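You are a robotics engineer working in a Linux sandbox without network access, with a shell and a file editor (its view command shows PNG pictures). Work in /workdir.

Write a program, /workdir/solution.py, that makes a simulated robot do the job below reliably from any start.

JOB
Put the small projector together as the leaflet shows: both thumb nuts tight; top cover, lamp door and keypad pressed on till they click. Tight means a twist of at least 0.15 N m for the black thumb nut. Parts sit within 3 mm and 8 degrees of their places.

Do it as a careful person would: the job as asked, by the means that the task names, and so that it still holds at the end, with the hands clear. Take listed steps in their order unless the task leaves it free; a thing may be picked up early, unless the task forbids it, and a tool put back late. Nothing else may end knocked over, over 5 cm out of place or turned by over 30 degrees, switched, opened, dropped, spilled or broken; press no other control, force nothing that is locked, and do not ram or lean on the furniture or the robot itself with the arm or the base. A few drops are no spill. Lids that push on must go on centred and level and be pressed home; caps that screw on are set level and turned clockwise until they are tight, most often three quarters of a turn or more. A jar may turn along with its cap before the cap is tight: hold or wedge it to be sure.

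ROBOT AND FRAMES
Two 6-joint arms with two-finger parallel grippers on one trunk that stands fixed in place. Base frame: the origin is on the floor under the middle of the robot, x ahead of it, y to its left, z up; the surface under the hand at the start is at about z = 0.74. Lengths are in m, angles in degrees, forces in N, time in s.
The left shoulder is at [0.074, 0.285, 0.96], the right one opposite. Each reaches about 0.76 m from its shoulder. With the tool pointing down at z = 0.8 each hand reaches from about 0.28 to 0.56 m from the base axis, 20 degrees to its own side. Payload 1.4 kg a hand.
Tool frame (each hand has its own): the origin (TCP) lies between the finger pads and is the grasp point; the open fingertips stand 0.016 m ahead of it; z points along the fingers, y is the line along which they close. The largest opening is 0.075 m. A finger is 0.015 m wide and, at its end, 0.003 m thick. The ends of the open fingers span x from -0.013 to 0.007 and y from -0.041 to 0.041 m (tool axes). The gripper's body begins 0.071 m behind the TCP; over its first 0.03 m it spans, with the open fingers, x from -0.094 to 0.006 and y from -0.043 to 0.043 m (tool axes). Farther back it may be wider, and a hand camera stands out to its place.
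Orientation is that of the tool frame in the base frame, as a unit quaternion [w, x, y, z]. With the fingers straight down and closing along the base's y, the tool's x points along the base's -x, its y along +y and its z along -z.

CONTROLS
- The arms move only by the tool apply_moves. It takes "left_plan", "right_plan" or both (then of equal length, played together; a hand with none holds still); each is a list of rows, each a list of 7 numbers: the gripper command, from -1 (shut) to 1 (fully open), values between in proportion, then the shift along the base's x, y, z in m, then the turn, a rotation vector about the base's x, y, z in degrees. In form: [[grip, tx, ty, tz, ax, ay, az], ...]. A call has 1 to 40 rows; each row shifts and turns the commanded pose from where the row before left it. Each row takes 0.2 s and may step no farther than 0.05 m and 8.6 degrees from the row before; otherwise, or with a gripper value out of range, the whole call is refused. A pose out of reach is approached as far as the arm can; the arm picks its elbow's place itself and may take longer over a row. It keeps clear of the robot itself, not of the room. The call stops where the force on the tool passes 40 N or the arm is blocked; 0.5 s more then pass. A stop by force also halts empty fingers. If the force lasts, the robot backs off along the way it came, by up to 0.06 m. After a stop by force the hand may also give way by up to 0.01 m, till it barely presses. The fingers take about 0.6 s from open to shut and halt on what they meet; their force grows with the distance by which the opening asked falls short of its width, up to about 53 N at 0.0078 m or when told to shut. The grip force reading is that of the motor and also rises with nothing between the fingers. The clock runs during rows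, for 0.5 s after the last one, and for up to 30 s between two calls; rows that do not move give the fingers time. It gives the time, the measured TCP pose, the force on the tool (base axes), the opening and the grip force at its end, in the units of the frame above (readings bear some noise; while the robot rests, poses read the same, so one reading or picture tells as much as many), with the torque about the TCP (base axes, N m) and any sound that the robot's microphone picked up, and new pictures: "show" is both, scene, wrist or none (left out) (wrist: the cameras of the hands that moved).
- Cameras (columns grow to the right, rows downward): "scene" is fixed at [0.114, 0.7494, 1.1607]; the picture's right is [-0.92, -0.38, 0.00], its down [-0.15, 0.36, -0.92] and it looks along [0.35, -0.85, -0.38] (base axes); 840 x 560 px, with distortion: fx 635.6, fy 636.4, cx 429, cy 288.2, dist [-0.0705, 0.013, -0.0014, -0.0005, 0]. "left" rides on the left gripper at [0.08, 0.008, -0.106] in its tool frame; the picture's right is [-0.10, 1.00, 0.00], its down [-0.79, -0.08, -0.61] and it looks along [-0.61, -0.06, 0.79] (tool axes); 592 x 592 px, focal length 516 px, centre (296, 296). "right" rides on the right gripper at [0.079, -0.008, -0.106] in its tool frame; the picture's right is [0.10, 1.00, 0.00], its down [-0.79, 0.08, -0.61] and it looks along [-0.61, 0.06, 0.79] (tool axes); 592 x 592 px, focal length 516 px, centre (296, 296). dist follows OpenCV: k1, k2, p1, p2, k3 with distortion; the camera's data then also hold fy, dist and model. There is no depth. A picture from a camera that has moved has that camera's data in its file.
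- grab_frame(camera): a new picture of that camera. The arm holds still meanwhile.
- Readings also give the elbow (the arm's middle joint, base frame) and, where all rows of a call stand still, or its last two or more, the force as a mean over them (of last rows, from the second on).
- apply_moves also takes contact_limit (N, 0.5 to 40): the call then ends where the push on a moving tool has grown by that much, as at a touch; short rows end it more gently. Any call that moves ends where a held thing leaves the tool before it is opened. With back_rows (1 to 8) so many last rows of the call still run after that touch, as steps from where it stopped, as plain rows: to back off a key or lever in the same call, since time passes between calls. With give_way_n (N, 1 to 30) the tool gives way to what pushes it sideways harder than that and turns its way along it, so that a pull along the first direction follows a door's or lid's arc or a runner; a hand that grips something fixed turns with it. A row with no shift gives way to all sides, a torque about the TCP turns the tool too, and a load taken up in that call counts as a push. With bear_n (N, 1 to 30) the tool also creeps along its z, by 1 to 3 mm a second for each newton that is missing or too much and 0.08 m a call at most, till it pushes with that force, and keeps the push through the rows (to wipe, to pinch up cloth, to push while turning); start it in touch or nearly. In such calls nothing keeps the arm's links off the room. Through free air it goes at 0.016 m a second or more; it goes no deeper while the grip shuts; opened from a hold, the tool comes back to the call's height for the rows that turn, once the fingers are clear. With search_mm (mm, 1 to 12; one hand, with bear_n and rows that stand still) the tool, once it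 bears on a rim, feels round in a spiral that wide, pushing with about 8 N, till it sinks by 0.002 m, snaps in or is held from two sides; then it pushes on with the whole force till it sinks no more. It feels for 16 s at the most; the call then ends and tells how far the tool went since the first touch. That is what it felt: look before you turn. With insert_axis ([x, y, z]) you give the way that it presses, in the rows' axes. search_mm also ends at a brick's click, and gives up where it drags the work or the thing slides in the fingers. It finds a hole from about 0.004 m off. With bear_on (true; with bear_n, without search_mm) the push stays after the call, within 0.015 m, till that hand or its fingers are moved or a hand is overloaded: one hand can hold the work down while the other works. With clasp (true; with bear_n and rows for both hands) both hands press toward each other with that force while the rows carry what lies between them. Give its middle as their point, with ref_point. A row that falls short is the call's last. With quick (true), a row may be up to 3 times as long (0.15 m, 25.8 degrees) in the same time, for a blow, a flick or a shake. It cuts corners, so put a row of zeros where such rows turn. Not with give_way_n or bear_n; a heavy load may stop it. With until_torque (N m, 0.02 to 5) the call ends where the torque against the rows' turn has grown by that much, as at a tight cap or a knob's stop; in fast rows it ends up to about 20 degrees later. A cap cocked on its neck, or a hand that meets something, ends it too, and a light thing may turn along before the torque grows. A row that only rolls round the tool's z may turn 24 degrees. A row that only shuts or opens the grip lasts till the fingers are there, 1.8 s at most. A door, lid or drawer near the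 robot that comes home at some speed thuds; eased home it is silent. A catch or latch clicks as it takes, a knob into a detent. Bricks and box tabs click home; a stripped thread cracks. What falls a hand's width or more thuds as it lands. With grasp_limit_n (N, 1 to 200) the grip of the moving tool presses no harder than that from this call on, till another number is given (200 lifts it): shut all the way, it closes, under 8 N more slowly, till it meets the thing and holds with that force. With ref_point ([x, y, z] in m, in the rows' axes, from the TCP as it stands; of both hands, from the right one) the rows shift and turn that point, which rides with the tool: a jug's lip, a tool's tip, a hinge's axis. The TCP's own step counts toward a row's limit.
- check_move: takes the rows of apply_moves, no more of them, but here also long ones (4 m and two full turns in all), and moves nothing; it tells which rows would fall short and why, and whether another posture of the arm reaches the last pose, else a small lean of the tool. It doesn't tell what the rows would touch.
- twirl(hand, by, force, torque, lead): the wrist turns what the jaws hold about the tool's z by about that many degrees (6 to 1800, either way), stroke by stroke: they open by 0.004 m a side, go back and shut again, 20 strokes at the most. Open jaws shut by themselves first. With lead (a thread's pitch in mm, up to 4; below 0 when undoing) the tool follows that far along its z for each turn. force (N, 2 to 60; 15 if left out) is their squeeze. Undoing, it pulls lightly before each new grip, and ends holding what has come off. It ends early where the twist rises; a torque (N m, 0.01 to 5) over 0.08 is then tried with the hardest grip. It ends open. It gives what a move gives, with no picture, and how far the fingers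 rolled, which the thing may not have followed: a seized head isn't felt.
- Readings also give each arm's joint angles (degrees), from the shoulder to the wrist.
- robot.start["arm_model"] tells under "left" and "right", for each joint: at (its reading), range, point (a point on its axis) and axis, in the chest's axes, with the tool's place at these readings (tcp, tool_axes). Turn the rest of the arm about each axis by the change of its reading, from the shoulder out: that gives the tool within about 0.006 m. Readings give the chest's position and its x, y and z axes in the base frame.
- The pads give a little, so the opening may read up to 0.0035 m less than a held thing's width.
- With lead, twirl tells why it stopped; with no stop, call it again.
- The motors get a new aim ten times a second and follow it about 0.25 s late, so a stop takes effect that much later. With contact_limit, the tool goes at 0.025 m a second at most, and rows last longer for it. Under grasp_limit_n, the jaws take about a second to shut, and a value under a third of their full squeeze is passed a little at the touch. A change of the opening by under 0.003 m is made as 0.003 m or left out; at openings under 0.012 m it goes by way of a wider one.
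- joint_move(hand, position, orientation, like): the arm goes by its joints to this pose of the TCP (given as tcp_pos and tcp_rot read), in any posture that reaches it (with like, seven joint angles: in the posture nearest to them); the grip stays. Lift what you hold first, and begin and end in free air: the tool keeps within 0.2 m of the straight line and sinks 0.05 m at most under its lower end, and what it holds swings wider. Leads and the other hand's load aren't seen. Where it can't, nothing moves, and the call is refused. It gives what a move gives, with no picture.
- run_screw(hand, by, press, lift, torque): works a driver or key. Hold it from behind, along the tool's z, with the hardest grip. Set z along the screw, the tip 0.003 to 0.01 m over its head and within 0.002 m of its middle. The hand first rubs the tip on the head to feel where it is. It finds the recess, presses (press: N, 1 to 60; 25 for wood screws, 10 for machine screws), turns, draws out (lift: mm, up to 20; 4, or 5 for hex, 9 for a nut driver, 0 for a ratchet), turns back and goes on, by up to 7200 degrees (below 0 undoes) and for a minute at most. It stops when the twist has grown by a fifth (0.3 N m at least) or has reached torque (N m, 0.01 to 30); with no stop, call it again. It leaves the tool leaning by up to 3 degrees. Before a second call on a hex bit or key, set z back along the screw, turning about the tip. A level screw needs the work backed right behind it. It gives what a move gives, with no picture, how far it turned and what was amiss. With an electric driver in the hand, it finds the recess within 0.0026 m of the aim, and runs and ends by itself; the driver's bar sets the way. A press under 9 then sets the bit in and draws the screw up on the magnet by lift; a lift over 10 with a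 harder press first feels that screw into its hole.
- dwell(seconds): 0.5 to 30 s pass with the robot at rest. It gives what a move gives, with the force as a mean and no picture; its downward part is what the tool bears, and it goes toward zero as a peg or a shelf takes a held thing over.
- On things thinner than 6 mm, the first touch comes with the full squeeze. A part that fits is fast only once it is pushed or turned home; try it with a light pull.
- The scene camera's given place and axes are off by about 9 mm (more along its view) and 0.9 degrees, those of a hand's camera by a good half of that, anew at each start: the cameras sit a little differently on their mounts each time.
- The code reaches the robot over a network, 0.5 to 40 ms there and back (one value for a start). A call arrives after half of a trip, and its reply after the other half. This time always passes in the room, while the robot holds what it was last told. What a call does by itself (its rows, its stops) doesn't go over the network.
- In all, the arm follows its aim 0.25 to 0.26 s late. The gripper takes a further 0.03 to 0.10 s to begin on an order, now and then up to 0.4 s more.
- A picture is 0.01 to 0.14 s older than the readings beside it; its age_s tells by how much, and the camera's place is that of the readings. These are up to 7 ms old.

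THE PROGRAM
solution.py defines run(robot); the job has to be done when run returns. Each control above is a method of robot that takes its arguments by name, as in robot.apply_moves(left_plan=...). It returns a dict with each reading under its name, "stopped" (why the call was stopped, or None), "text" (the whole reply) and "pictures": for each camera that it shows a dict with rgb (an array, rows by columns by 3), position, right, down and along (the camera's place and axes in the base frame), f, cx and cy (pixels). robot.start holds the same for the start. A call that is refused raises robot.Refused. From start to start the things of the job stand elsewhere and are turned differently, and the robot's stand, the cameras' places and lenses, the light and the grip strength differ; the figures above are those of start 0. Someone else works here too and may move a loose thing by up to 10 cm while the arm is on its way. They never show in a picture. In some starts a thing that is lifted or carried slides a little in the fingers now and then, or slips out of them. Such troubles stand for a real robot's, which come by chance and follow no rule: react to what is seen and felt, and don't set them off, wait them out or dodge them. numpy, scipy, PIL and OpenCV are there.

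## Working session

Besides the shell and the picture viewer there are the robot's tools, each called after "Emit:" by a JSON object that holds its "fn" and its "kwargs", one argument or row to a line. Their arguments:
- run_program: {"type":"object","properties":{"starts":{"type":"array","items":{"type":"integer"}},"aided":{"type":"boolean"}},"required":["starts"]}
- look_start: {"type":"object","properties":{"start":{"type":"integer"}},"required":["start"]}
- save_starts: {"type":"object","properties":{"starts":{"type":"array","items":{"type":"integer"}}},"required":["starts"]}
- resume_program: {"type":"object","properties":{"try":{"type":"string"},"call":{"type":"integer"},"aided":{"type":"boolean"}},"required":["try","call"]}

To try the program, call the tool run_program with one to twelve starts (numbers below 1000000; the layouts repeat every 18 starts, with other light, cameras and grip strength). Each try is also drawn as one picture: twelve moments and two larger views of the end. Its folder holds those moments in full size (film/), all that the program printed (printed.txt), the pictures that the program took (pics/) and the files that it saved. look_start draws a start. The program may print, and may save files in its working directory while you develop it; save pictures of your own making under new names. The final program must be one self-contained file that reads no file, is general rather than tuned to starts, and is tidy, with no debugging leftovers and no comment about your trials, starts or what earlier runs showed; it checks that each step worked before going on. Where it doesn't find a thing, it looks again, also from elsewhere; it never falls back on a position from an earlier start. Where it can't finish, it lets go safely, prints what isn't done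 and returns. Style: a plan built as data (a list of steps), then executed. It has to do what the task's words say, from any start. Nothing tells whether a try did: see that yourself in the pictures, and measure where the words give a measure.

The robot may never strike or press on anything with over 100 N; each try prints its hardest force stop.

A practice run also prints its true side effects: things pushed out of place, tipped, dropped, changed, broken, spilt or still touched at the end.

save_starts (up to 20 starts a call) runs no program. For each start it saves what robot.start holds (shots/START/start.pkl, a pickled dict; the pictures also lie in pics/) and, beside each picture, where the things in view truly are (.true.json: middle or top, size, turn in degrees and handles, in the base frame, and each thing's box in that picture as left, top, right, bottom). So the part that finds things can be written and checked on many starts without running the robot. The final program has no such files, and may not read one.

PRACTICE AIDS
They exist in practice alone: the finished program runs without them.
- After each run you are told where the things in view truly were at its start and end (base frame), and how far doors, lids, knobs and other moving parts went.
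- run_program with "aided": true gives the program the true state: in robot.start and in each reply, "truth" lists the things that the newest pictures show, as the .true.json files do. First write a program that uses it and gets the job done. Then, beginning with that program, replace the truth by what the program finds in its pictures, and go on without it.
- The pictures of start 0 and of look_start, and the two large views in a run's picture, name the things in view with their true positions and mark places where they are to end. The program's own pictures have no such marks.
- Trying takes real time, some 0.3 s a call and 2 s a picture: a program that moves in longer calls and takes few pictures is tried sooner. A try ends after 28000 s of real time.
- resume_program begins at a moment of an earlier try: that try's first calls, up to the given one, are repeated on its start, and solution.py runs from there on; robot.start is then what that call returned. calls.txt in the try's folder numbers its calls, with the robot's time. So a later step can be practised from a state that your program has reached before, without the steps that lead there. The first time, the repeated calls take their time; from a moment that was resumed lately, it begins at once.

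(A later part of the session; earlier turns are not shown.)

```bash
cd /workdir; cat src/a_geom.py src/b_solids.py src/c_parts.py
```

```text
import copy
import functools
import itertools

import numpy as np
import cv2
from scipy.spatial.transform import Rotation


# ---------------------------------------------------------------- geometry

def turn(vector):
    """Rotation matrix of a rotation vector in degrees."""
    return cv2.Rodrigues(np.radians(np.asarray(vector, float)))[0]


def turn_of(matrix):
    """Rotation vector in degrees of a rotation matrix or a pose."""
    return Rotation.from_matrix(matrix[:3, :3]).as_rotvec(degrees=True)


def rx(a):
    c, s = np.cos(np.radians(a)), np.sin(np.radians(a))
    return np.array([[1, 0, 0], [0, c, -s], [0, s, c]])


def ry(a):
    c, s = np.cos(np.radians(a)), np.sin(np.radians(a))
    return np.array([[c, 0, s], [0, 1, 0], [-s, 0, c]])


def rz(a):
    c, s = np.cos(np.radians(a)), np.sin(np.radians(a))
    return np.array([[c, -s, 0], [s, c, 0], [0, 0, 1]])


def pose(p=(0, 0, 0), R=np.eye(3)):
    T = np.eye(4)
    T[:3, :3], T[:3, 3] = R, p
    return T


def flat(x, y, z, yaw=0.0):
    return pose((x, y, z), rz(yaw))


def inv(T):
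    return pose(-T[:3, :3].T @ T[:3, 3], T[:3, :3].T)


def carry(T, points):
    return np.asarray(points, float) @ T[:3, :3].T + T[:3, 3]


def shifted(T, by):
    return pose(T[:3, 3] + by, T[:3, :3])


def raised(T, by):
    return shifted(T, (0, 0, by))


def yaw_of(T):
    return np.degrees(np.arctan2(T[1, 0] - T[0, 1], T[0, 0] + T[1, 1]))


def lean_of(T):
    return np.degrees(np.arccos(np.clip(T[2, 2], -1, 1)))


def wrap(angle, period=360.0):
    return (angle + period / 2) % period - period / 2


def length(v):
    return float(np.linalg.norm(v))


def gap_between(A, B):
    """Distance and angle between two poses."""
    return length(A[:3, 3] - B[:3, 3]), length(turn_of(A[:3, :3] @ B[:3, :3].T))


def blend(A, B, t):
    R = turn(t * turn_of(B[:3, :3] @ A[:3, :3].T)) @ A[:3, :3]
    return pose(A[:3, 3] + t * (B[:3, 3] - A[:3, 3]), R)


# -------------------------------------------------------------- kinematics

SIDES = {"left": 1, "right": -1}
UPPER_ARM, FOREARM, FOREARM_RISE = 0.264, 0.245, 0.06
SHOULDER_OUT, WRIST_LINK, HAND_LENGTH, HAND_OFFSET = 0.02, 0.074, 0.1663, 0.044
JOINT_LOW = np.array([-148.0, -88, 2, -88, 2, -118])
JOINT_HIGH = np.array([173.0, 118, 175, 88, 178, 118])
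TOOL_IN_WRIST = np.array([[0.0, 0, 1], [0, 1, 0], [-1, 0, 0]])
DOWN = np.diag([-1.0, 1, -1])


def shoulder(side):
    return np.array([0.06, 0.3 * side, 0.96])


def posture_of(side, T):
    """A tool pose, or an array of them, as heading, wrist radius, wrist height, pitch, swing and roll."""
    x, y, z, p = np.moveaxis(T[..., :3, :], (-1, -2), (0, 1))
    w = [p[k] - HAND_LENGTH * z[k] - HAND_OFFSET * x[k] - shoulder(side)[k] for k in range(3)]
    heading = np.arctan2(w[1], w[0])
    c, s = np.cos(heading), np.sin(heading)
    pitch = np.arctan2(-z[2], c * z[0] + s * z[1])
    swing = np.arcsin(np.clip(c * z[1] - s * z[0], -1, 1))
    ahead, aside, cp, sp = c * y[0] + s * y[1], c * y[1] - s * y[0], np.cos(pitch), np.sin(pitch)
    roll = np.arctan2(sp * ahead + cp * y[2], np.cos(swing) * aside + np.sin(swing) * (sp * y[2] - cp * ahead))
    radius = np.hypot(w[0], w[1]) - SHOULDER_OUT - WRIST_LINK * cp
    return np.array([np.degrees(heading), radius, w[2] + WRIST_LINK * sp, *np.degrees([pitch, swing, roll])])


def pose_of(side, posture):
    heading, radius, height, pitch, swing, roll = posture
    R = rz(heading)
    p = shoulder(side) + R @ (radius + SHOULDER_OUT, 0, height)
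    R = R @ ry(pitch)
    p = p + R[:, 0] * WRIST_LINK
    R = R @ rz(swing) @ rx(roll)
    return pose(p + R @ (HAND_LENGTH, 0, -HAND_OFFSET), R @ TOOL_IN_WRIST)


def joints_of(side, T):
    return joints_at(side, posture_of(side, T))


def joints_at(side, posture):
    """Joint angles for a posture, with the arm straight where it is out of reach."""
    heading, radius, height, pitch, swing, roll = posture
    fore = np.hypot(FOREARM, FOREARM_RISE)
    cosine = np.clip((radius ** 2 + height ** 2 - UPPER_ARM ** 2 - fore ** 2) / (2 * UPPER_ARM * fore), -1, 1)
    bend = np.arccos(cosine)
    lift = np.degrees(np.arctan2(radius, height) - np.arctan2(fore * np.sin(bend), UPPER_ARM + fore * cosine))
    elbow = np.degrees(bend + np.arctan2(FOREARM_RISE, FOREARM))
    return np.array([-side * heading, lift, elbow, pitch - lift - elbow + 90, 90 + side * swing, -side * roll])


def tool_of(side, q):
    wrist = ry(q[1]) @ (0, 0, UPPER_ARM) + ry(q[1] + q[2] - 90) @ (FOREARM, 0, FOREARM_RISE)
    return pose_of(side, (-side * q[0], wrist[0], wrist[2], q[1] + q[2] + q[3] - 90,
                          side * (q[4] - 90), -side * q[5]))


# ------------------------------------------------------------ solid models

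class Solid:
    """A convex body between two rings of corners; given in mm, kept in m."""

    def __init__(self, first, second, colour, bevel=0.0, trust=1.0):
        first, second = np.asarray(first, float), np.asarray(second, float)
        n = len(first)
        self.corners = np.vstack([first, second]) / 1000
        sides = np.cross(np.roll(second, -1, 0) - first, np.roll(first, -1, 0) - second)
        ends = [np.cross(ring, np.roll(ring, -1, 0)).sum(0) for ring in (first, second)]
        normals = np.vstack([sides, ends])
        middles = np.vstack([(first + np.roll(second, -1, 0)) / 2, first.mean(0), second.mean(0)])
        normals *= np.sign(np.sum(normals * (middles - self.corners.mean(0) * 1000), 1))[:, None]
        self.normals = normals / np.linalg.norm(normals, axis=1)[:, None]
        self.offsets = (self.corners @ self.normals.T).max(0)
        self.colour, self.bevel, self.trust = colour, bevel / 1000, trust
        after = [(i + 1) % n for i in range(n)]
        self.edges = [(i + n * k, after[i] + n * k, i, n + k, False) for k in (0, 1) for i in range(n)]
        self.edges += [(after[i], after[i] + n, i, after[i], n > 8) for i in range(n)]


def span_of(value):
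    return sorted(value) if np.ndim(value) else (-value, value)


def prism(outline, span, colour, axis=2, bevel=0.0, trust=1.0):
    return Solid(*(np.insert(np.asarray(outline, float), axis, end, 1) for end in span_of(span)), colour, bevel, trust)


def rectangle(x, y, z):
    (x0, x1), (y0, y1) = span_of(x), span_of(y)
    return [(x0, y0, z), (x1, y0, z), (x1, y1, z), (x0, y1, z)]


def box(x, y, z, colour, bevel=0.0, trust=1.0):
    return Solid(*(rectangle(x, y, end) for end in span_of(z)), colour, bevel, trust)


def rod(centre, radius, span, colour, axis=2, bevel=0.0, trust=1.0, n=20):
    angles = np.arange(n) * 2 * np.pi / n
    radius = radius * 2 / (1 + np.cos(np.pi / n))
    return prism(np.c_[np.cos(angles), np.sin(angles)] * radius + centre, span, colour, axis, bevel, trust)


class Shape:
    """A thing made of solids, with points along its edges."""

    def __init__(self, solids, spacing=1.2):
        self.solids = solids
        corners = np.vstack([s.corners for s in solids])
        self.low, self.high = corners.min(0), corners.max(0)
        self.corners = corners
        self.starts = np.cumsum([0] + [len(s.corners) for s in solids])[:-1]
        self.first_face = np.cumsum([0] + [len(s.normals) for s in solids])
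        self.normals = np.vstack([s.normals for s in solids])
        self.colours = np.vstack([np.tile(s.colour, (len(s.normals), 1)) for s in solids]).astype(float)
        self.owner = np.repeat(np.arange(len(solids)), np.diff(self.first_face))
        rows = []
        for index, s in enumerate(solids):
            for a, b, f, g, smooth in s.edges if s.trust else ():
                along = s.corners[b] - s.corners[a]
                size = length(along) * 1000
                if size < 0.3:
                    continue
                n = max(1, int(size / spacing))
                for t in (np.arange(n) + 0.5) / n:
                    rows.append([*(s.corners[a] + t * along), *(along / length(along)), *s.normals[f],
                                 *s.normals[g], smooth, s.bevel, s.trust, index])
        self.edge_points = np.array(rows).reshape(-1, 16)

    def cast(self, T, rays, depth):
        """Faces that rays (x/z, y/z) of a camera meet nearer than depth, which is updated."""
        faces = np.full(len(rays), -1)
        seen = carry(T, self.corners)
        if seen[:, 2].max() < 0.01:
            return faces
        spots = seen[:, :2] / np.maximum(seen[:, 2:], 1e-3)
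        low, high = np.minimum.reduceat(spots, self.starts), np.maximum.reduceat(spots, self.starts)
        near = np.flatnonzero(np.all((rays >= low.min(0)) & (rays <= high.max(0)), 1))
        if not len(near):
            return faces
        u, v = rays[near].T
        ways, eye = np.c_[u, v, np.ones(len(u))] @ T[:3, :3], inv(T)[:3, 3]
        for index, s in enumerate(self.solids):
            (u0, v0), (u1, v1) = low[index], high[index]
            k = np.flatnonzero((u >= u0) & (u <= u1) & (v >= v0) & (v <= v1))
            if not len(k):
                continue
            slope = s.normals @ ways[k].T + 1e-12
            t = (s.offsets - s.normals @ eye)[:, None] / slope
            entry = np.where(slope < 0, t, -np.inf)
            face, enter = entry.argmax(0), entry.max(0)
            hit = (enter < np.where(slope > 0, t, np.inf).min(0)) & (enter > 0) & (enter < depth[near[k]])
            depth[near[k[hit]]] = enter[hit]
            faces[near[k[hit]]] = self.first_face[index] + face[hit]
        return faces



# ---------------------------------------------- the parts and the gripper (mm)

BOTH = (1, -1)
BLACK, CASE_GREY, WHITE, FINGER_GREY = (36, 38, 41), (172, 175, 182), (208, 214, 222), (62, 63, 68)
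FEET, FLOOR, BOSS, RIM, STUD_TOP = 5.0, 8.0, 14.0, 23.8, 48.0
BOARD_LEVEL, NUT_LEVEL, COVER_HEIGHT = 38.0, 39.6, 42.0
STUDS = [(-31, 36), (72, 36)]

# bay: middle, half size of the label, its colour, half size of the part, height of the brackets
BAYS = {
    "wheel": ((-8, -28), (5.5, 16), (55, 58, 60), (4, 22), 12),
    "optics": ((35, -28), (22, 8), (112, 114, 118), (28, 23), 5),
    "fan": ((-88, -30), (8, 19), (50, 52, 54), (7.5, 25), 12),
    "lamp": ((-46, -34), (17, 8), (215, 115, 70), (23, 23), 5),
    "blower": ((-66, 28), (17, 8), (70, 92, 158), (23, 23), 5),
    "ballast": ((-60, 63), (22, 4), (135, 55, 55), (28, 2.5), 12),
    "mains": ((20, 36), (34, 8), (165, 137, 75), (40, 25), 5),
    "filter": ((88, -28), (6.5, 19), (215, 218, 214), (5, 25), 12),
    "speaker": ((90, 36), (7.5, 12), (95, 77, 62), (6, 18), 12),
}


def brackets(middle, half, span, colour, trust):
    """Four corner brackets round a part; those of a slim part join into two clips."""
    (x, y), a, b = middle, half[0] + 0.45, half[1] + 0.45
    leg_x, leg_y = (a, 4) if a < 10 else (4, b) if b < 10 else (7, 7)
    solids = []
    for s in BOTH:
        for t in BOTH:
            solids += [box((x + s * a, x + s * (a + 2.9)), (y + t * (b - leg_y), y + t * (b + 2.9)), span, colour, 0.6, trust),
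                       box((x + s * (a - leg_x), x + s * (a + 2.9)), (y + t * b, y + t * (b + 2.9)), span, colour, 0.6, trust)]
    return solids


def case_solids():
    wall = (FLOOR, RIM)
    solids = [box(105, 75, (FEET, FLOOR), CASE_GREY, 0.5), box(105, (72, 75), wall, CASE_GREY, 0.5)]
    solids += [box(x, (-75, -72), wall, CASE_GREY, 0.5) for x in ((-105, 14), (56, 105))]
    solids += [box((s * 102, s * 105), 75, wall, CASE_GREY, 0.5) for s in BOTH]
    solids += [box((s * 95, s * 102), (t * 65, t * 72), (FLOOR, 29.5), CASE_GREY, 0.8) for s in BOTH for t in BOTH]
    for (x, y), (a, b), colour, half, height in BAYS.values():
        solids.append(box((x - a, x + a), (y - b, y + b), (FLOOR, FLOOR + 0.1), colour))
        solids += brackets((x, y), half, (FLOOR, FLOOR + height), CASE_GREY, 0.7)
    for stud in STUDS:
        solids += [rod(stud, 4.2, (FLOOR, BOSS), CASE_GREY, trust=0.5),
                   rod(stud, 2.4, (FLOOR, STUD_TOP), (200, 202, 205), trust=0.3, n=10)]
    return solids


def cover_solids():
    top = (COVER_HEIGHT - 3, COVER_HEIGHT)
    strips = [(105, (-75, -58.3)), ((-105, -72), (-58.3, -10.3)), ((-20, 105), (-58.3, -10.3)), (105, (-10.3, 22)),
              ((-105, 8.3), (22, 47.8)), ((52.2, 105), (22, 47.8)), (105, (47.8, 75))]
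    walls = [(105, (72, 75)), ((-105, 14), (-75, -72)), ((56, 105), (-75, -72)), ((-105, -102), 75), ((102, 105), 75)]
    return ([box(x, y, top, WHITE) for x, y in strips] + [box(x, y, (0, top[0]), WHITE, 0.3) for x, y in walls]
            + [box((14, 56), (-75, -72), (24, top[0]), WHITE, 0.3)])


def holder_solids():
    solids = [box(38, 105, (2.7, FLOOR), (168, 172, 175), 0.5)]
    for slot, half in enumerate([(25, 7.5), (18, 6), (22, 4), (28, 2.5), (25, 5)]):
        solids += brackets((0, 42 * (slot - 2)), half, (FLOOR, 16), (168, 172, 175), 0.3)
    return solids


def leaflet_solids():
    """The leaflet leans back on its stand by 30 degrees."""
    return [Solid(*(rectangle((z * 0.577, z * 0.577 + 5), 220, z) for z in (low, low + 26)), (235, 235, 235), trust=0)
            for low in range(0, 260, 26)]


def wheel_solids():
    solids = [box(22, 4, (0, 46), BLACK, 0.4), rod((0, 25), 6, 4.2, (185, 188, 188), 1, trust=0.4)]
    for k, colour in enumerate([(95, 95, 195), (80, 160, 100), (190, 95, 95)] * 2):
        arc = np.radians(60 * k + np.arange(0, 61, 15))
        for s in BOTH:
            sector = [(0, 25), *np.c_[-s * 17 * np.cos(arc), 25 + 17 * np.sin(arc)]]
            solids.append(prism(sector, (s * 3.5, s * 4.1), colour, 1, trust=0.4))
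    return solids


def optics_solids():
    solids = [box(28, 23, (0, 34), (116, 122, 130), 0.6), box(20, (-2.7, 21.3), (34, 43), (110, 116, 121), trust=0.2)]
    solids += [rod((0, 19), radius, span, colour, 1, bevel) for radius, span, colour, bevel in (
        (13, (-23, -35), BLACK, 0), (15, (-35, -44.5), (50, 54, 58), 0), (16.4, (-44.5, -60.4), (54, 58, 63), 1))]
    return solids + [rod((s * 22, -16), 2.8, (34, 35), (165, 170, 175), trust=0.2, n=10) for s in BOTH]


def mains_solids():
    solids = [box(40, 25, (0, 2), (135, 115, 72), 0.2), box(13.7, 5.3, (2, 22.5), (48, 50, 48), 0.3),
              box(10.8, 13, (2, 21.3), (165, 148, 62), 1.8, 0.5)]
    for s in BOTH:
        solids += [rod((s * 27, s * 11), 6.7, (2, 20), (58, 66, 100), bevel=0.5),
                   rod((s * 27, s * 11), 5.7, (19, 20.1), (155, 166, 175), trust=0.5),
                   box((s * 19, s * 35), (-s * 7, -s * 17), (2, 16.8), (120, 124, 126), trust=0.3)]
    return solids


def video_solids():
    solids = [box(60, 22, (0, 1.6), (60, 112, 78), 0.1), box(12, 11.7, (1.6, 16), (24, 27, 27))]
    for s in BOTH:
        solids += [box((s * 18.5, s * 31.5), (s * 3.5, s * 16.5), (1.6, 4), (40, 43, 43)),
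                   box((s * 18, s * 36), (-s * 12, -s * 18), (1.6, 7), (185, 190, 172), 0.4, 0.3),
                   rod((s * 51.5, 0), 2.8, (1, 1.65), (50, 72, 90), trust=0.3)]
    return solids


def keypad_solids():
    solids = [box(24, 15, (5.3, 12), (42, 45, 50), 0.8), box(21.5, 12.4, (0, 5.3), (16, 20, 26)),
              rod((0, 0), 5, (11, 12.7), (55, 95, 175))]
    return solids + [box((s * 11, s * 21), (t * 3, t * 11), (11, 12.7), (130, 136, 146), 0.2) for s in BOTH for t in BOTH]


class Kind:
    """A kind of thing: its title, its model, and how many turns about z leave it looking the same."""

    def __init__(self, title, solids, symmetry):
        self.title, self.shape, self.symmetry = title, Shape(solids, 0.8 if len(solids) < 12 else 1.2), symmetry
        self.size = self.shape.high - self.shape.low
        self.middle = (self.shape.high + self.shape.low) / 2


ROUND = 24
KINDS = {
    "case": Kind("bottom case", case_solids(), 1),
    "cover": Kind("top cover", cover_solids(), 1),
    "holder": Kind("module holder", holder_solids(), 1),
    "leaflet": Kind("leaflet", leaflet_solids(), 1),
    "wheel": Kind("colour wheel", wheel_solids(), 2),
    "optics": Kind("optical unit", optics_solids(), 1),
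    "fan": Kind("exhaust fan", [box(25, 7.5, (0, 50), (30, 33, 37), 0.4),
                                rod((0, 25), 8, (0, -7.6), (165, 175, 180), 1, trust=0.1)], 1),
    "lamp": Kind("lamp", [box(23, 23, (0, 35), BLACK, 0.4), box(4, 17, (35, 48), (145, 76, 46), 1),
                          rod((0, 18.6), 14.4, 23.3, (103, 150, 200), 0), box(15, 23.3, (9, 29), (108, 116, 120), trust=0)], 2),
    "ballast": Kind("ballast card", [box(28, 2.5, (0, 36), (128, 60, 60), 0.4), box(4.2, 6, (9, 32), (145, 150, 162), 0.5, 0.5)]
                    + [box((s * 6.5, s * 20), 6.1, (8.4, 28), (150, 125, 58), 0.6) for s in BOTH], 2),
    "blower": Kind("blower", [box(23, 23, (0, 15.8), (57, 79, 128), 0.5), rod((0, 0), 19, (15, 16), (64, 69, 75)),
                              rod((0, 0), 9.1, (15, 17), (180, 188, 195))], 4),
    "mains": Kind("mains board", mains_solids(), 2),
    "filter": Kind("filter", [box(25, 5, (0, 42), WHITE, 0.4), box(20.7, 5.1, (4, 37.8), (140, 143, 135))], 2),
    "speaker": Kind("loudspeaker", [box(18, 6, (0, 30), (84, 73, 70), 0.5), rod((0, 15.5), 12.1, 6.2, BLACK, 1)], 2),
    "spacer": Kind("spacer", [rod((0, 0), 6, (0, 24), (210, 218, 222)), rod((0, 0), 2.85, (23, 24.05), (113, 115, 115))], ROUND),
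    "video": Kind("video board", video_solids(), 2),
    "nut": Kind("thumb nut", [rod((0, 0), 11.4, (8.4, 18), (36, 39, 43)), rod((0, 0), 7.4, (0, 8.4), (12, 15, 19)),
                              rod((0, 0), 2.6, (17, 18.05), (7, 7, 8))], ROUND),
    "keypad": Kind("keypad", keypad_solids(), 2),
    "door": Kind("lamp door", [box(28, 26.2, (6, 8), (158, 163, 174), 0.3), box(15, 3.4, (8, 18), (158, 163, 174), 0.8),
                               box(25.5, 23.5, (0, 6), (70, 76, 86), trust=0.3)], 2),
}


class Seat:
    """A part's place: what takes it, its pose there, and from what height (mm) on it is guided."""

    def __init__(self, host, spot, z, yaw, entry, depth=0.0):
        self.host, self.S = host, flat(spot[0] / 1000, spot[1] / 1000, z / 1000, yaw)
        self.entry, self.depth, self.shallow = entry / 1000, depth / 1000, entry - depth < 4.5
        self.in_case = raised(self.S, RIM / 1000 * (host == "cover"))


SEATS = {name: Seat("case", bay[0], FLOOR, 90 * (bay[3][0] < 10), bay[4]) for name, bay in BAYS.items()}
SEATS.update({f"spacer {k}": Seat("case", stud, BOSS, 0, STUD_TOP - BOSS, 12) for k, stud in enumerate(STUDS, 1)})
SEATS["video"] = Seat("case", np.mean(STUDS, 0), BOARD_LEVEL, 0, STUD_TOP - BOARD_LEVEL)
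SEATS.update({f"nut {k}": Seat("case", stud, NUT_LEVEL, 0, STUD_TOP - NUT_LEVEL, 5.6) for k, stud in enumerate(STUDS, 1)})
SEATS["cover"] = Seat("case", (0, 0), RIM, 0, 5.7)
SEATS["keypad"] = Seat("cover", (30.2, 35), COVER_HEIGHT - 5.3, 0, 5.3)
SEATS["door"] = Seat("cover", (-46, -34.3), COVER_HEIGHT - 6, 0, 6)

# z, x from, x to, and the y of a finger's inner and outer side beyond half the opening
FINGER_SECTIONS = [(16, -5, 7, 0, 2.5), (0, -18.7, 7.4, 0.5, 5.3), (-12.5, -29.4, 7.7, 0.9, 7.4),
                   (-30, -44, 8.1, 2, 14.1), (-45.6, -64, 8.5, 3, 20.1), (-64.4, -97, 9, 4.2, 26)]


def gripper_shape(opening, margin=0.0):
    """The fingers and their rail in the tool's frame; with a margin they only serve to hide things."""
    half = opening * 500
    solids = [box((-100, 17), 70, (-80, -68), FINGER_GREY, trust=0)]
    for s in BOTH:
        rings = [rectangle((x0 - margin, x1 + margin), (s * (half + y0 - margin), s * (half + y1 + margin)), z + margin)
                 for z, x0, x1, y0, y1 in FINGER_SECTIONS]
        solids += [Solid(rings[k], rings[k + 1], FINGER_GREY, trust=float(k < 3 and not margin)) for k in range(5)]
    return Shape(solids, 0.6)
```

```bash
cd /workdir; cat src/d_fit.py src/e_find.py
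```

```text
# ------------------------------------------------- fitting models to pictures

BENCH = 0.74
TABLE_COLOUR = np.array([92.0, 125.0, 166.0])
SIDE_LIGHT = np.array([0.58, 0.6, 0.64])
TO_OPPONENT = np.array([[1 / 3, 1 / 3, 1 / 3], [1.0, -1.0, 0.0], [0.0, -1.0, 1.0]]).T


def disc(radius):
    return cv2.getStructuringElement(cv2.MORPH_ELLIPSE, (2 * radius + 1, 2 * radius + 1))


def lit(colours, up):
    """Colours of faces whose normals point upward by so much."""
    return colours * (SIDE_LIGHT + (1 - SIDE_LIGHT) * np.clip(up, -0.5, 1)[:, None])


class View:
    """A hand camera's picture, with the camera's pose and the fingers that hide part of it."""

    def __init__(self, picture, camera, fingers=(), gain=None):
        self.f, self.centre = picture["f"], np.array([picture["cx"], picture["cy"]]) - 0.5
        self.camera, self.fingers = camera, list(fingers)
        self.raw = cv2.GaussianBlur(np.asarray(picture["rgb"], np.float32), (0, 0), 0.7)
        self.size = self.raw.shape[1::-1]
        self.gain = self.balance(np.ones(3) if gain is None else gain)
        self.rgb = (self.raw * self.gain).astype(np.float32)
        self.opponent = (self.rgb @ TO_OPPONENT).astype(np.float32)

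    def balance(self, otherwise):
        """Gains that give the bench its usual colour."""
        pixels = self.raw[::4, ::4].reshape(-1, 3) + 1
        r, g, b = pixels.T
        bench = (g > 45) & (r < 0.87 * g) & (r > 0.45 * g) & (b > 1.1 * g) & (b < 1.6 * g)
        if bench.sum() < 400:
            return otherwise
        shades = pixels[bench]
        brighter = shades[:, 1] >= np.percentile(shades[:, 1], 25)
        return TABLE_COLOUR / np.median(shades[brighter], 0)

    def pixels(self, points):
        """Pixels of points given in the camera's frame."""
        return points[:, :2] / np.maximum(points[:, 2:], 1e-3) * self.f + self.centre

    def project(self, points):
        return self.pixels(carry(inv(self.camera), np.atleast_2d(points)))

    def on_level(self, pixels, z):
        ways = np.c_[(np.atleast_2d(pixels) - self.centre) / self.f, np.ones(len(np.atleast_2d(pixels)))]
        ways = ways @ self.camera[:3, :3].T
        reach = (z - self.camera[2, 3]) / np.minimum(ways[:, 2], -0.05)
        return self.camera[:3, 3] + ways * reach[:, None]

    def inside(self, pixels, margin=0.0):
        return np.all((pixels >= margin) & (pixels <= np.array(self.size) - 1 - margin), 1)

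    def sample(self, image, pixels):
        grid = pixels.astype(np.float32)
        return cv2.remap(image, grid[..., 0], grid[..., 1], cv2.INTER_LINEAR, borderMode=cv2.BORDER_REPLICATE)

    def cover(self, scene, margin=0):
        """A mask of the pixels that a scene covers."""
        mask = np.zeros(self.size[::-1], np.uint8)
        for shape, T in scene:
            spots = np.clip(self.project(carry(T, shape.corners)), -4000, 4000).astype(np.int32)
            for corners in np.split(spots, shape.starts[1:]):
                cv2.fillConvexPoly(mask, cv2.convexHull(corners), 1)
        return cv2.dilate(mask, disc(margin)) > 0

    def hidden(self):
        """The pixels that the hand takes up."""
        mask = self.cover(self.fingers, 6)
        mask[int(0.8 * len(mask)):] = True
        return mask

    def bare(self):
        """For each pixel, how much it looks like the bench, in the light or in a shadow."""
        r, g, b = np.log(cv2.GaussianBlur(self.rgb, (0, 0), 1.2) / TABLE_COLOUR + 0.01).transpose(2, 0, 1)
        off = ((r - g) / 0.15) ** 2 + ((b - g) / 0.11) ** 2 + ((g + 0.2) / 0.6) ** 4
        return (1 / (1 + off ** 3)).astype(np.float32)

    def without_colours(self):
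        lean = copy.copy(self)
        lean.raw = lean.rgb = lean.opponent = None
        return lean

    def draw(self, pixels, scene):
        """Depth, scene index, face and colour that the scene shows at these pixels."""
        rays = (pixels - self.centre) / self.f
        depth, thing, face = np.full(len(rays), 9.0), np.full(len(rays), -1), np.full(len(rays), -1)
        colour = np.tile(TABLE_COLOUR * 0.88, (len(rays), 1))
        back = inv(self.camera)
        for index, (shape, T) in enumerate(scene):
            faces = shape.cast(back @ T, rays, depth)
            hit = faces >= 0
            thing[hit], face[hit] = index, faces[hit]
            colour[hit] = lit(shape.colours[faces[hit]], shape.normals[faces[hit]] @ T[2, :3])
        return depth, thing, face, colour


class Outline:
    """The points on a thing's edges that a view should show, and what the picture has near them."""

    def __init__(self, view, shape, T, others=(), most=900):
        self.view = view
        local = inv(view.camera) @ T
        e = shape.edge_points
        sight = e[:, :3] - inv(local)[:3, 3]
        front1, front2 = np.sum(sight * e[:, 6:9], 1) < 0, np.sum(sight * e[:, 9:12], 1) < 0
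        rim = front1 != front2
        seen = carry(local, e[:, :3])
        keep = (rim | (front1 & front2 & (e[:, 12] == 0))) & (seen[:, 2] > 0.03) & view.inside(view.pixels(seen), 4)
        keep = np.flatnonzero(keep)
        if len(keep) > 3 * most:
            keep = keep[np.linspace(0, len(keep) - 1, 3 * most).astype(int)]
        e, sight, rim, seen = e[keep], sight[keep], rim[keep], seen[keep]
        across = np.cross(sight, e[:, 3:6])
        across /= np.linalg.norm(across, axis=1)[:, None] + 1e-12
        n1, n2, bevel = e[:, 6:9], e[:, 9:12], e[:, 13:14] * (1 - e[:, 12:13])
        across *= np.where(np.sum(across * (n1 + n2), 1) < 0, -1, 1)[:, None]
        normal = (across @ local[:3, :3].T)[:, :2]
        normal /= np.linalg.norm(normal, axis=1)[:, None] + 1e-12
        spots = view.pixels(seen)
        n = len(spots)
        scene = [(shape, T), *others, *view.fingers]
        probes = np.vstack([spots + normal * step for step in (-0.6, 0.6, -2.0, 2.0)])
        depth, thing, face, colour = (a.reshape(4, n, *a.shape[1:]) for a in view.draw(probes, scene))
        own = (thing == 0) & (shape.owner[face * (thing == 0)] == e[:, 15])
        good = (own[0] | own[1]) & (depth[:2].min(0) > seen[:, 2] - 0.002)
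        good &= ~((thing[2:] > 0) & (depth[2:] < seen[:, 2])).any(0)
        self.inner, self.outer = colour[2] @ TO_OPPONENT, colour[3] @ TO_OPPONENT
        contrast = np.linalg.norm(self.outer - self.inner, axis=1)
        good &= (contrast > 14) & (np.abs(colour[0] - colour[2]).max(1) + np.abs(colour[1] - colour[3]).max(1) < 25)
        nearer = np.where((np.sum(across * n1, 1) < np.sum(across * n2, 1))[:, None], n1, n2)
        points = e[:, :3] - bevel * np.where(rim[:, None], nearer, (n1 + n2) / 2)
        good = np.flatnonzero(good)
        if len(good) > most:
            good = good[np.linspace(0, len(good) - 1, most).astype(int)]
        self.points, self.normal, self.solid = points[good], normal[good], e[good, 15].astype(int)
        self.inner, self.outer = self.inner[good], self.outer[good]
        self.trust = e[good, 14] * np.clip(contrast[good] / 50, 0.3, 1) * np.where(rim[good] | (bevel[good, 0] == 0), 1, 0.4)
        self.spots = view.pixels(carry(local, self.points))

    def __len__(self):
        return len(self.points)

    def search(self, reach):
        """Rates each place within reach pixels across each edge, and keeps the best few."""
        steps = np.arange(-reach - 3, reach + 3.01, 0.5)
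        along = self.normal[:, ::-1] * (-1, 1)
        line = self.spots[:, None] + self.normal[:, None] * steps[:, None]
        shades = sum(self.view.sample(self.view.opponent, line + along[:, None] * k) for k in (-1.2, 0, 1.2)) / 3
        wanted = self.outer - self.inner
        contrast = np.linalg.norm(wanted, axis=1)[:, None]
        level = np.einsum("nsc,nc->ns", shades, wanted / contrast)
        slope = level[:, 4:] - level[:, :-4]
        before, after = shades[:, 1:-11], shades[:, 11:-1]
        step = after - before
        rise = level[:, 11:-1] - level[:, 1:-11]
        likeness = np.clip(rise / (np.linalg.norm(step, axis=2) + 2), 0, 1) ** 2
        weights = np.array([0.5, 1.0, 1.0])
        off = sum(np.sum(((found - due[:, None]) * weights) ** 2, 2) for found, due in ((before, self.inner), (after, self.outer)))
        middle = slope[:, 4:-4]
        quality = np.clip(middle / (0.3 * contrast + 3), 0, 1) * likeness / (1 + off / 60 ** 2)
        left, right = slope[:, 3:-5], slope[:, 5:-3]
        quality *= (middle >= left) & (middle > right)
        best = np.argsort(-quality, 1)[:, :4]
        pick = lambda a: np.take_along_axis(a, best, 1)
        bend = np.minimum(pick(left + right - 2 * middle), -1e-6)
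        self.found = steps[6:-6][best] + np.clip(0.25 * pick(left - right) / bend, -0.25, 0.25)
        self.quality = pick(quality)

    def misses(self, local, spread):
        """For a pose in the camera: pixels to the matching edges, their weights, the points, the slopes."""
        seen = carry(local, self.points)
        moved = np.sum((self.view.pixels(seen) - self.spots) * self.normal, 1)
        miss = self.found - moved[:, None]
        weight = self.quality / (1 + (miss / spread) ** 2) ** 2
        best = weight.argmax(1)
        rows = np.arange(len(best))
        slopes = np.c_[self.normal, -np.sum(self.normal * seen[:, :2], 1) / seen[:, 2]] * (self.view.f / seen[:, 2:])
        return miss[rows, best], weight[rows, best] * self.trust, seen, slopes

    def best_shift(self, reach):
        """The shift in the picture that puts the most points on edges."""
        grid = np.mgrid[-reach:reach + 1, -reach:reach + 1].reshape(2, -1).T
        grid = grid[np.hypot(*grid.T) <= reach]
        steps = np.arange(-reach, reach + 1)
        table = (self.quality[:, :, None] / (1 + ((self.found[:, :, None] - steps) / 2.0) ** 2)).max(1)
        index = np.rint(self.normal @ grid.T).astype(int) + reach
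        votes = self.trust @ np.take_along_axis(table, index, 1)
        return grid[np.argmax(votes * (1 - 0.1 * np.sum(grid ** 2, 1) / reach ** 2))]


class Fit:
    """A fitted pose, with the share of edge points that matched and the information of the picture."""

    def __init__(self, T, share=0.0, count=0, information=None):
        self.T, self.share, self.count = T, share, count
        self.information = np.zeros((6, 6)) if information is None else information


def twist(T, reference):
    """Shift (mm) and turn (degrees) that take the reference pose to T."""
    return np.r_[(T[:3, 3] - reference[:3, 3]) * 1000, turn_of(T[:3, :3] @ reference[:3, :3].T)]


def twisted(T, by):
    return pose(T[:3, 3] + by[:3] / 1000, turn(by[3:]) @ T[:3, :3])


def belief(shift, turning, axes=np.eye(3)):
    """Information matrix of spreads in mm and degrees along and about the given axes."""
    spreads = np.r_[np.ones(3) * shift, np.ones(3) * turning]
    frame = np.kron(np.eye(2), axes)
    return frame @ np.diag(spreads ** -2.0) @ frame.T


def fit_pose(view, shape, T, prior, others=(), reach=14, expected=None):
    """Moves a thing's model from pose T onto its edges in the picture."""
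    expected = T if expected is None else expected
    back, R = inv(view.camera), view.camera[:3, :3]
    result = Fit(T)
    for span, spreads in ((reach, (5, 4, 3, 3, 2)), (7, (3, 2, 2, 1.5)), (4, (1.5, 1, 1, 1))):
        if span > reach:
            continue
        outline = Outline(view, shape, T, others)
        if len(outline) < 12:
            return Fit(T)
        outline.search(span)
        if span > 7:
            shift = outline.best_shift(span)
            depth = carry(back @ T, outline.points)[:, 2].mean()
            T = shifted(T, R @ np.r_[shift * depth / view.f, 0])
        noise = 0.5 * np.sqrt(max(1.0, outline.trust.sum() / 25))
        for spread in spreads:
            miss, weight, seen, slopes = outline.misses(back @ T, spread)
            slopes = slopes @ R.T
            arms = carry(view.camera, seen) - T[:3, 3]
            J = np.c_[slopes / 1000, np.radians(np.cross(arms, slopes))]
            information = (J.T * weight) @ J / noise ** 2
            pull = (J.T * weight) @ miss / noise ** 2 - prior @ twist(T, expected)
            T = twisted(T, np.linalg.solve(information + prior, pull))
        miss, weight = outline.misses(back @ T, 2.5)[:2]
        matched = np.clip(weight / outline.trust / 0.35, 0, 1) * (np.abs(miss) < 1.8)
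        result = Fit(T, float(matched @ outline.trust / outline.trust.sum()), len(outline), information)
    return result



# ---------------------------------------------------- finding things by their looks

LYING = {"fan": (90, -90), "wheel": (90,), "filter": (90,), "speaker": (90,), "ballast": (90,), "spacer": (90,)}
INNER, RING = 96, 48


@functools.cache
def stances(kind):
    """The poses in which a thing may rest with its middle over the origin, upright first."""
    poses = []
    for angle in (0, *LYING.get(kind, ())):
        corners = KINDS[kind].shape.corners @ rx(angle).T
        middle = (corners.min(0) + corners.max(0)) / 2
        poses.append(pose((-middle[0], -middle[1], -corners[:, 2].min() * bool(angle)), rx(angle)))
    return poses


def at_rest(kind, T):
    """The pose near T in which a thing rests flat on the bench."""
    rest = max(stances(kind), key=lambda rest: rest[2, :3] @ T[2, :3])
    moved = T @ inv(rest)
    return flat(*moved[:2, 3], BENCH, yaw_of(moved)) @ rest


def shades(rgb):
    """Colours as a brightness, two tints, and the leeway of the tints."""
    r, g, b = np.moveaxis(rgb, -1, 0)
    light = (r + g + b) / 3
    red, blue = (r - g) / (light + 40), (b - g) / (light + 40)
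    return np.array([np.log(light + 25), red, blue, 0.085 + 0.35 * np.maximum(np.abs(red), np.abs(blue))])


def alike(found, due):
    """How well shades agree with those that are due."""
    off = ((found[0] - due[0]) / 0.33) ** 2 + ((found[1] - due[1]) ** 2 + (found[2] - due[2]) ** 2) / due[3] ** 2
    return 1 / (1 + off / 2) ** 2


def evenly(items, count):
    return items[np.linspace(0, len(items) - 1, count).astype(int)]


@functools.cache
def sketches(kind, stance, elevation):
    """A thing as seen from -x at each of some yaws: the yaws, points on it and round it, and its shades."""
    shape, rest = KINDS[kind].shape, stances(kind)[stance]
    period = 180 if stance else 360 // KINDS[kind].symmetry
    yaws = np.arange(0, period, 10 if length(KINDS[kind].size) > 0.1 else 15)
    R = ry(elevation) @ np.array([[0, 0, 1], [-1, 0, 0], [0, -1, 0]])
    camera = pose(carry(rest, KINDS[kind].middle) - R[:, 2] * (0.35 + length(KINDS[kind].size)), R)
    points, colours = [], []
    for yaw in yaws:
        T = flat(0, 0, 0, yaw) @ rest
        seen = carry(inv(camera) @ T, shape.corners)
        spots = seen[:, :2] / seen[:, 2:]
        step = np.sqrt(np.ptp(spots, axis=0).prod() / 500)
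        grid = np.stack(np.meshgrid(*(np.arange(a - 4 * step, b + 4 * step, step) for a, b in zip(spots.min(0), spots.max(0)))), -1)
        rays, depth = grid.reshape(-1, 2), np.full(grid[..., 0].size, 9.0)
        faces = shape.cast(inv(camera) @ T, rays, depth)
        away = cv2.distanceTransform((faces < 0).reshape(grid.shape[:2]).astype(np.uint8), cv2.DIST_L2, 3).ravel()
        inner, ring = evenly(np.flatnonzero(away == 0), INNER), evenly(np.flatnonzero((away > 1.5) & (away < 3.5)), RING)
        nearest = np.r_[inner, inner[np.linalg.norm(rays[ring, None] - rays[inner], axis=2).argmin(1)]]
        points.append(carry(camera, np.c_[rays[np.r_[inner, ring]], np.ones(len(nearest))] * depth[nearest, None]))
        colours.append(lit(shape.colours[faces[nearest]], shape.normals[faces[nearest]] @ T[2, :3]))
    return yaws, np.moveaxis(points, -1, 0).astype(np.float32), shades(np.array(colours)).astype(np.float32)


class Finder:
    """Rates poses of things by the colours that a view has on them and round them."""

    def __init__(self, view, hidden, where):
        self.view = view
        shown = ~hidden
        shown[[0, -1]], shown[:, [0, -1]] = False, False
        self.layers = np.array([*shades(cv2.GaussianBlur(view.rgb, (0, 0), 1.3))[:3], view.bare, shown], np.float32).reshape(5, -1)
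        self.seeds = (cv2.blur(view.bare, (5, 5)) < 0.6) & shown & where

    def rate(self, places, headings, points, colours):
        """Scores of sketches, given by their points and shades, at places and turned by headings."""
        c, s = (f(np.radians(headings)).astype(np.float32)[..., None] for f in (np.cos, np.sin))
        x, y, z = points
        px, py, pz = np.moveaxis((places - self.view.camera[:3, 3]).astype(np.float32)[..., None, :], -1, 0)
        x, y, z = px + c * x - s * y, py + s * x + c * y, pz + z
        u, v, w = (a * x + b * y + d * z for a, b, d in self.view.camera[:3, :3].T.astype(np.float32))
        scale = np.float32(self.view.f) / np.maximum(w, np.float32(0.01))
        column, row = (np.clip(a * scale + np.float32(middle + 0.5), 0, size - 1).astype(np.int32)
                       for a, middle, size in zip((u, v), self.view.centre, self.view.size))
        *found, bare, shown = self.layers.take(row * self.view.size[0] + column, 1)
        agreed, n = alike(found, colours), round(x.shape[-1] * INNER / (INNER + RING))
        inner = ((0.7 * agreed + 0.3 * (1 - bare)) * shown)[..., :n].sum(-1) / (shown[..., :n].sum(-1) + 1e-3)
        ring = (np.maximum(bare, 0.7 * (1 - agreed)) * shown)[..., n:].sum(-1) / (shown[..., n:].sum(-1) + 1e-3)
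        share = shown.mean(-1)
        return inner * (0.3 + 0.7 * ring) * np.clip(0.55 + 0.6 * share, 0, 1) * (share > 0.35)

    def sightings(self, kind, stance, least=0.42):
        """The likeliest poses of a thing in this stance, with their scores."""
        view, rest, size = self.view, stances(kind)[stance], KINDS[kind].size
        spacing = np.clip(size[:2].min() / 7, 0.003, 0.03)
        every = max(2, int(spacing * view.f / 1.3 / (view.camera[2, 3] - BENCH)))
        pixels = np.argwhere(self.seeds[::every, ::every])[:, ::-1] * every
        places = view.on_level(pixels, BENCH + carry(rest, KINDS[kind].middle)[2])
        sight = places - view.camera[:3, 3]
        headings = np.degrees(np.arctan2(sight[:, 1], sight[:, 0]))
        elevations = np.rint(np.degrees(np.arctan2(-sight[:, 2], np.hypot(sight[:, 0], sight[:, 1]))) / 12).astype(int) * 12
        places[:, 2], rated = BENCH, []
        for elevation in np.unique(elevations[elevations > 0]).tolist():
            k = np.flatnonzero(elevations == elevation)
            yaws, points, colours = sketches(kind, stance, elevation)
            rough = self.rate(places[k, None], headings[k, None], points[..., 4::8], colours[..., 4::8])
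            i, j = np.unravel_index(np.argsort(-rough, axis=None)[:250], rough.shape)
            scores = self.rate(places[k[i]], headings[k[i]], points[:, j], colours[:, j])
            rated += [(score, a, yaws[b], points[:, b], colours[:, b]) for score, a, b in zip(scores, k[i], j) if score > 0.8 * least]
        rated.sort(key=lambda item: -item[0])
        found = []
        while rated and len(found) < 4:
            _, k, yaw, points, colours = rated[0]
            place, heading = places[k], headings[k]
            rated = [item for item in rated if length(places[item[1]] - place) > 0.4 * size[:2].max()
                     or abs(wrap(item[2] - yaw, 360 / KINDS[kind].symmetry)) > 40]
            for step in (1, 1, 0.5, 0.5, 0.25):
                moves = (np.indices((3, 3, 3)).reshape(3, -1).T - 1) * step
                tried = place + moves * (spacing, spacing, 0), heading + moves[:, 2] * 4
                scores = self.rate(*tried, points, colours)
                place, heading = (values[scores.argmax()] for values in tried)
            found.append((float(scores.max()), flat(*place, heading + yaw) @ rest))
        return [item for item in found if item[0] > least]


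def pixels_over(view, shape, T):
    """A grid of pixels over a thing, also beyond the picture, and which of them the hand leaves free."""
    spots = view.project(carry(T, shape.corners))
    step = max(1.0, np.sqrt(np.ptp(spots, axis=0).prod() / 2500))
    pixels = np.stack(np.meshgrid(*(np.arange(a, b, step) for a, b in zip(spots.min(0), spots.max(0)))), -1).reshape(-1, 2)
    column, row = np.clip(np.rint(pixels), 0, np.array(view.size) - 1).astype(int).T
    return pixels, view.inside(pixels) & ~view.hidden[row, column], shades(view.rgb[row, column]), step


def resemblance(view, shape, T, others):
    """How well the picture has a thing's colours where it would show at T, and how much of it would show."""
    pixels, free, found, _ = pixels_over(view, shape, T)
    _, thing, _, colour = view.draw(pixels, [(shape, T), *others])
    agreed = alike(found, shades(colour))[free & (thing == 0)]
    return agreed.sum() / max(1, len(agreed)), len(agreed) / max(1, np.sum(view.draw(pixels, [(shape, T)])[1] == 0))


def preference(view, shape, A, B, others):
    """How clearly the picture favours a thing's pose A over B, judged where the two would look different."""
    pixels, free, found, step = pixels_over(view, shape, A)
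    (_, one, _, first), (_, other, _, second) = (view.draw(pixels, [(shape, T), *others]) for T in (A, B))
    telling = free & (one <= 0) & (other <= 0) & (np.abs(first - second).max(1) > 45)
    return np.sum((alike(found, shades(first)) - alike(found, shades(second)))[telling]) / (telling.sum() + 120 / step ** 2)
```

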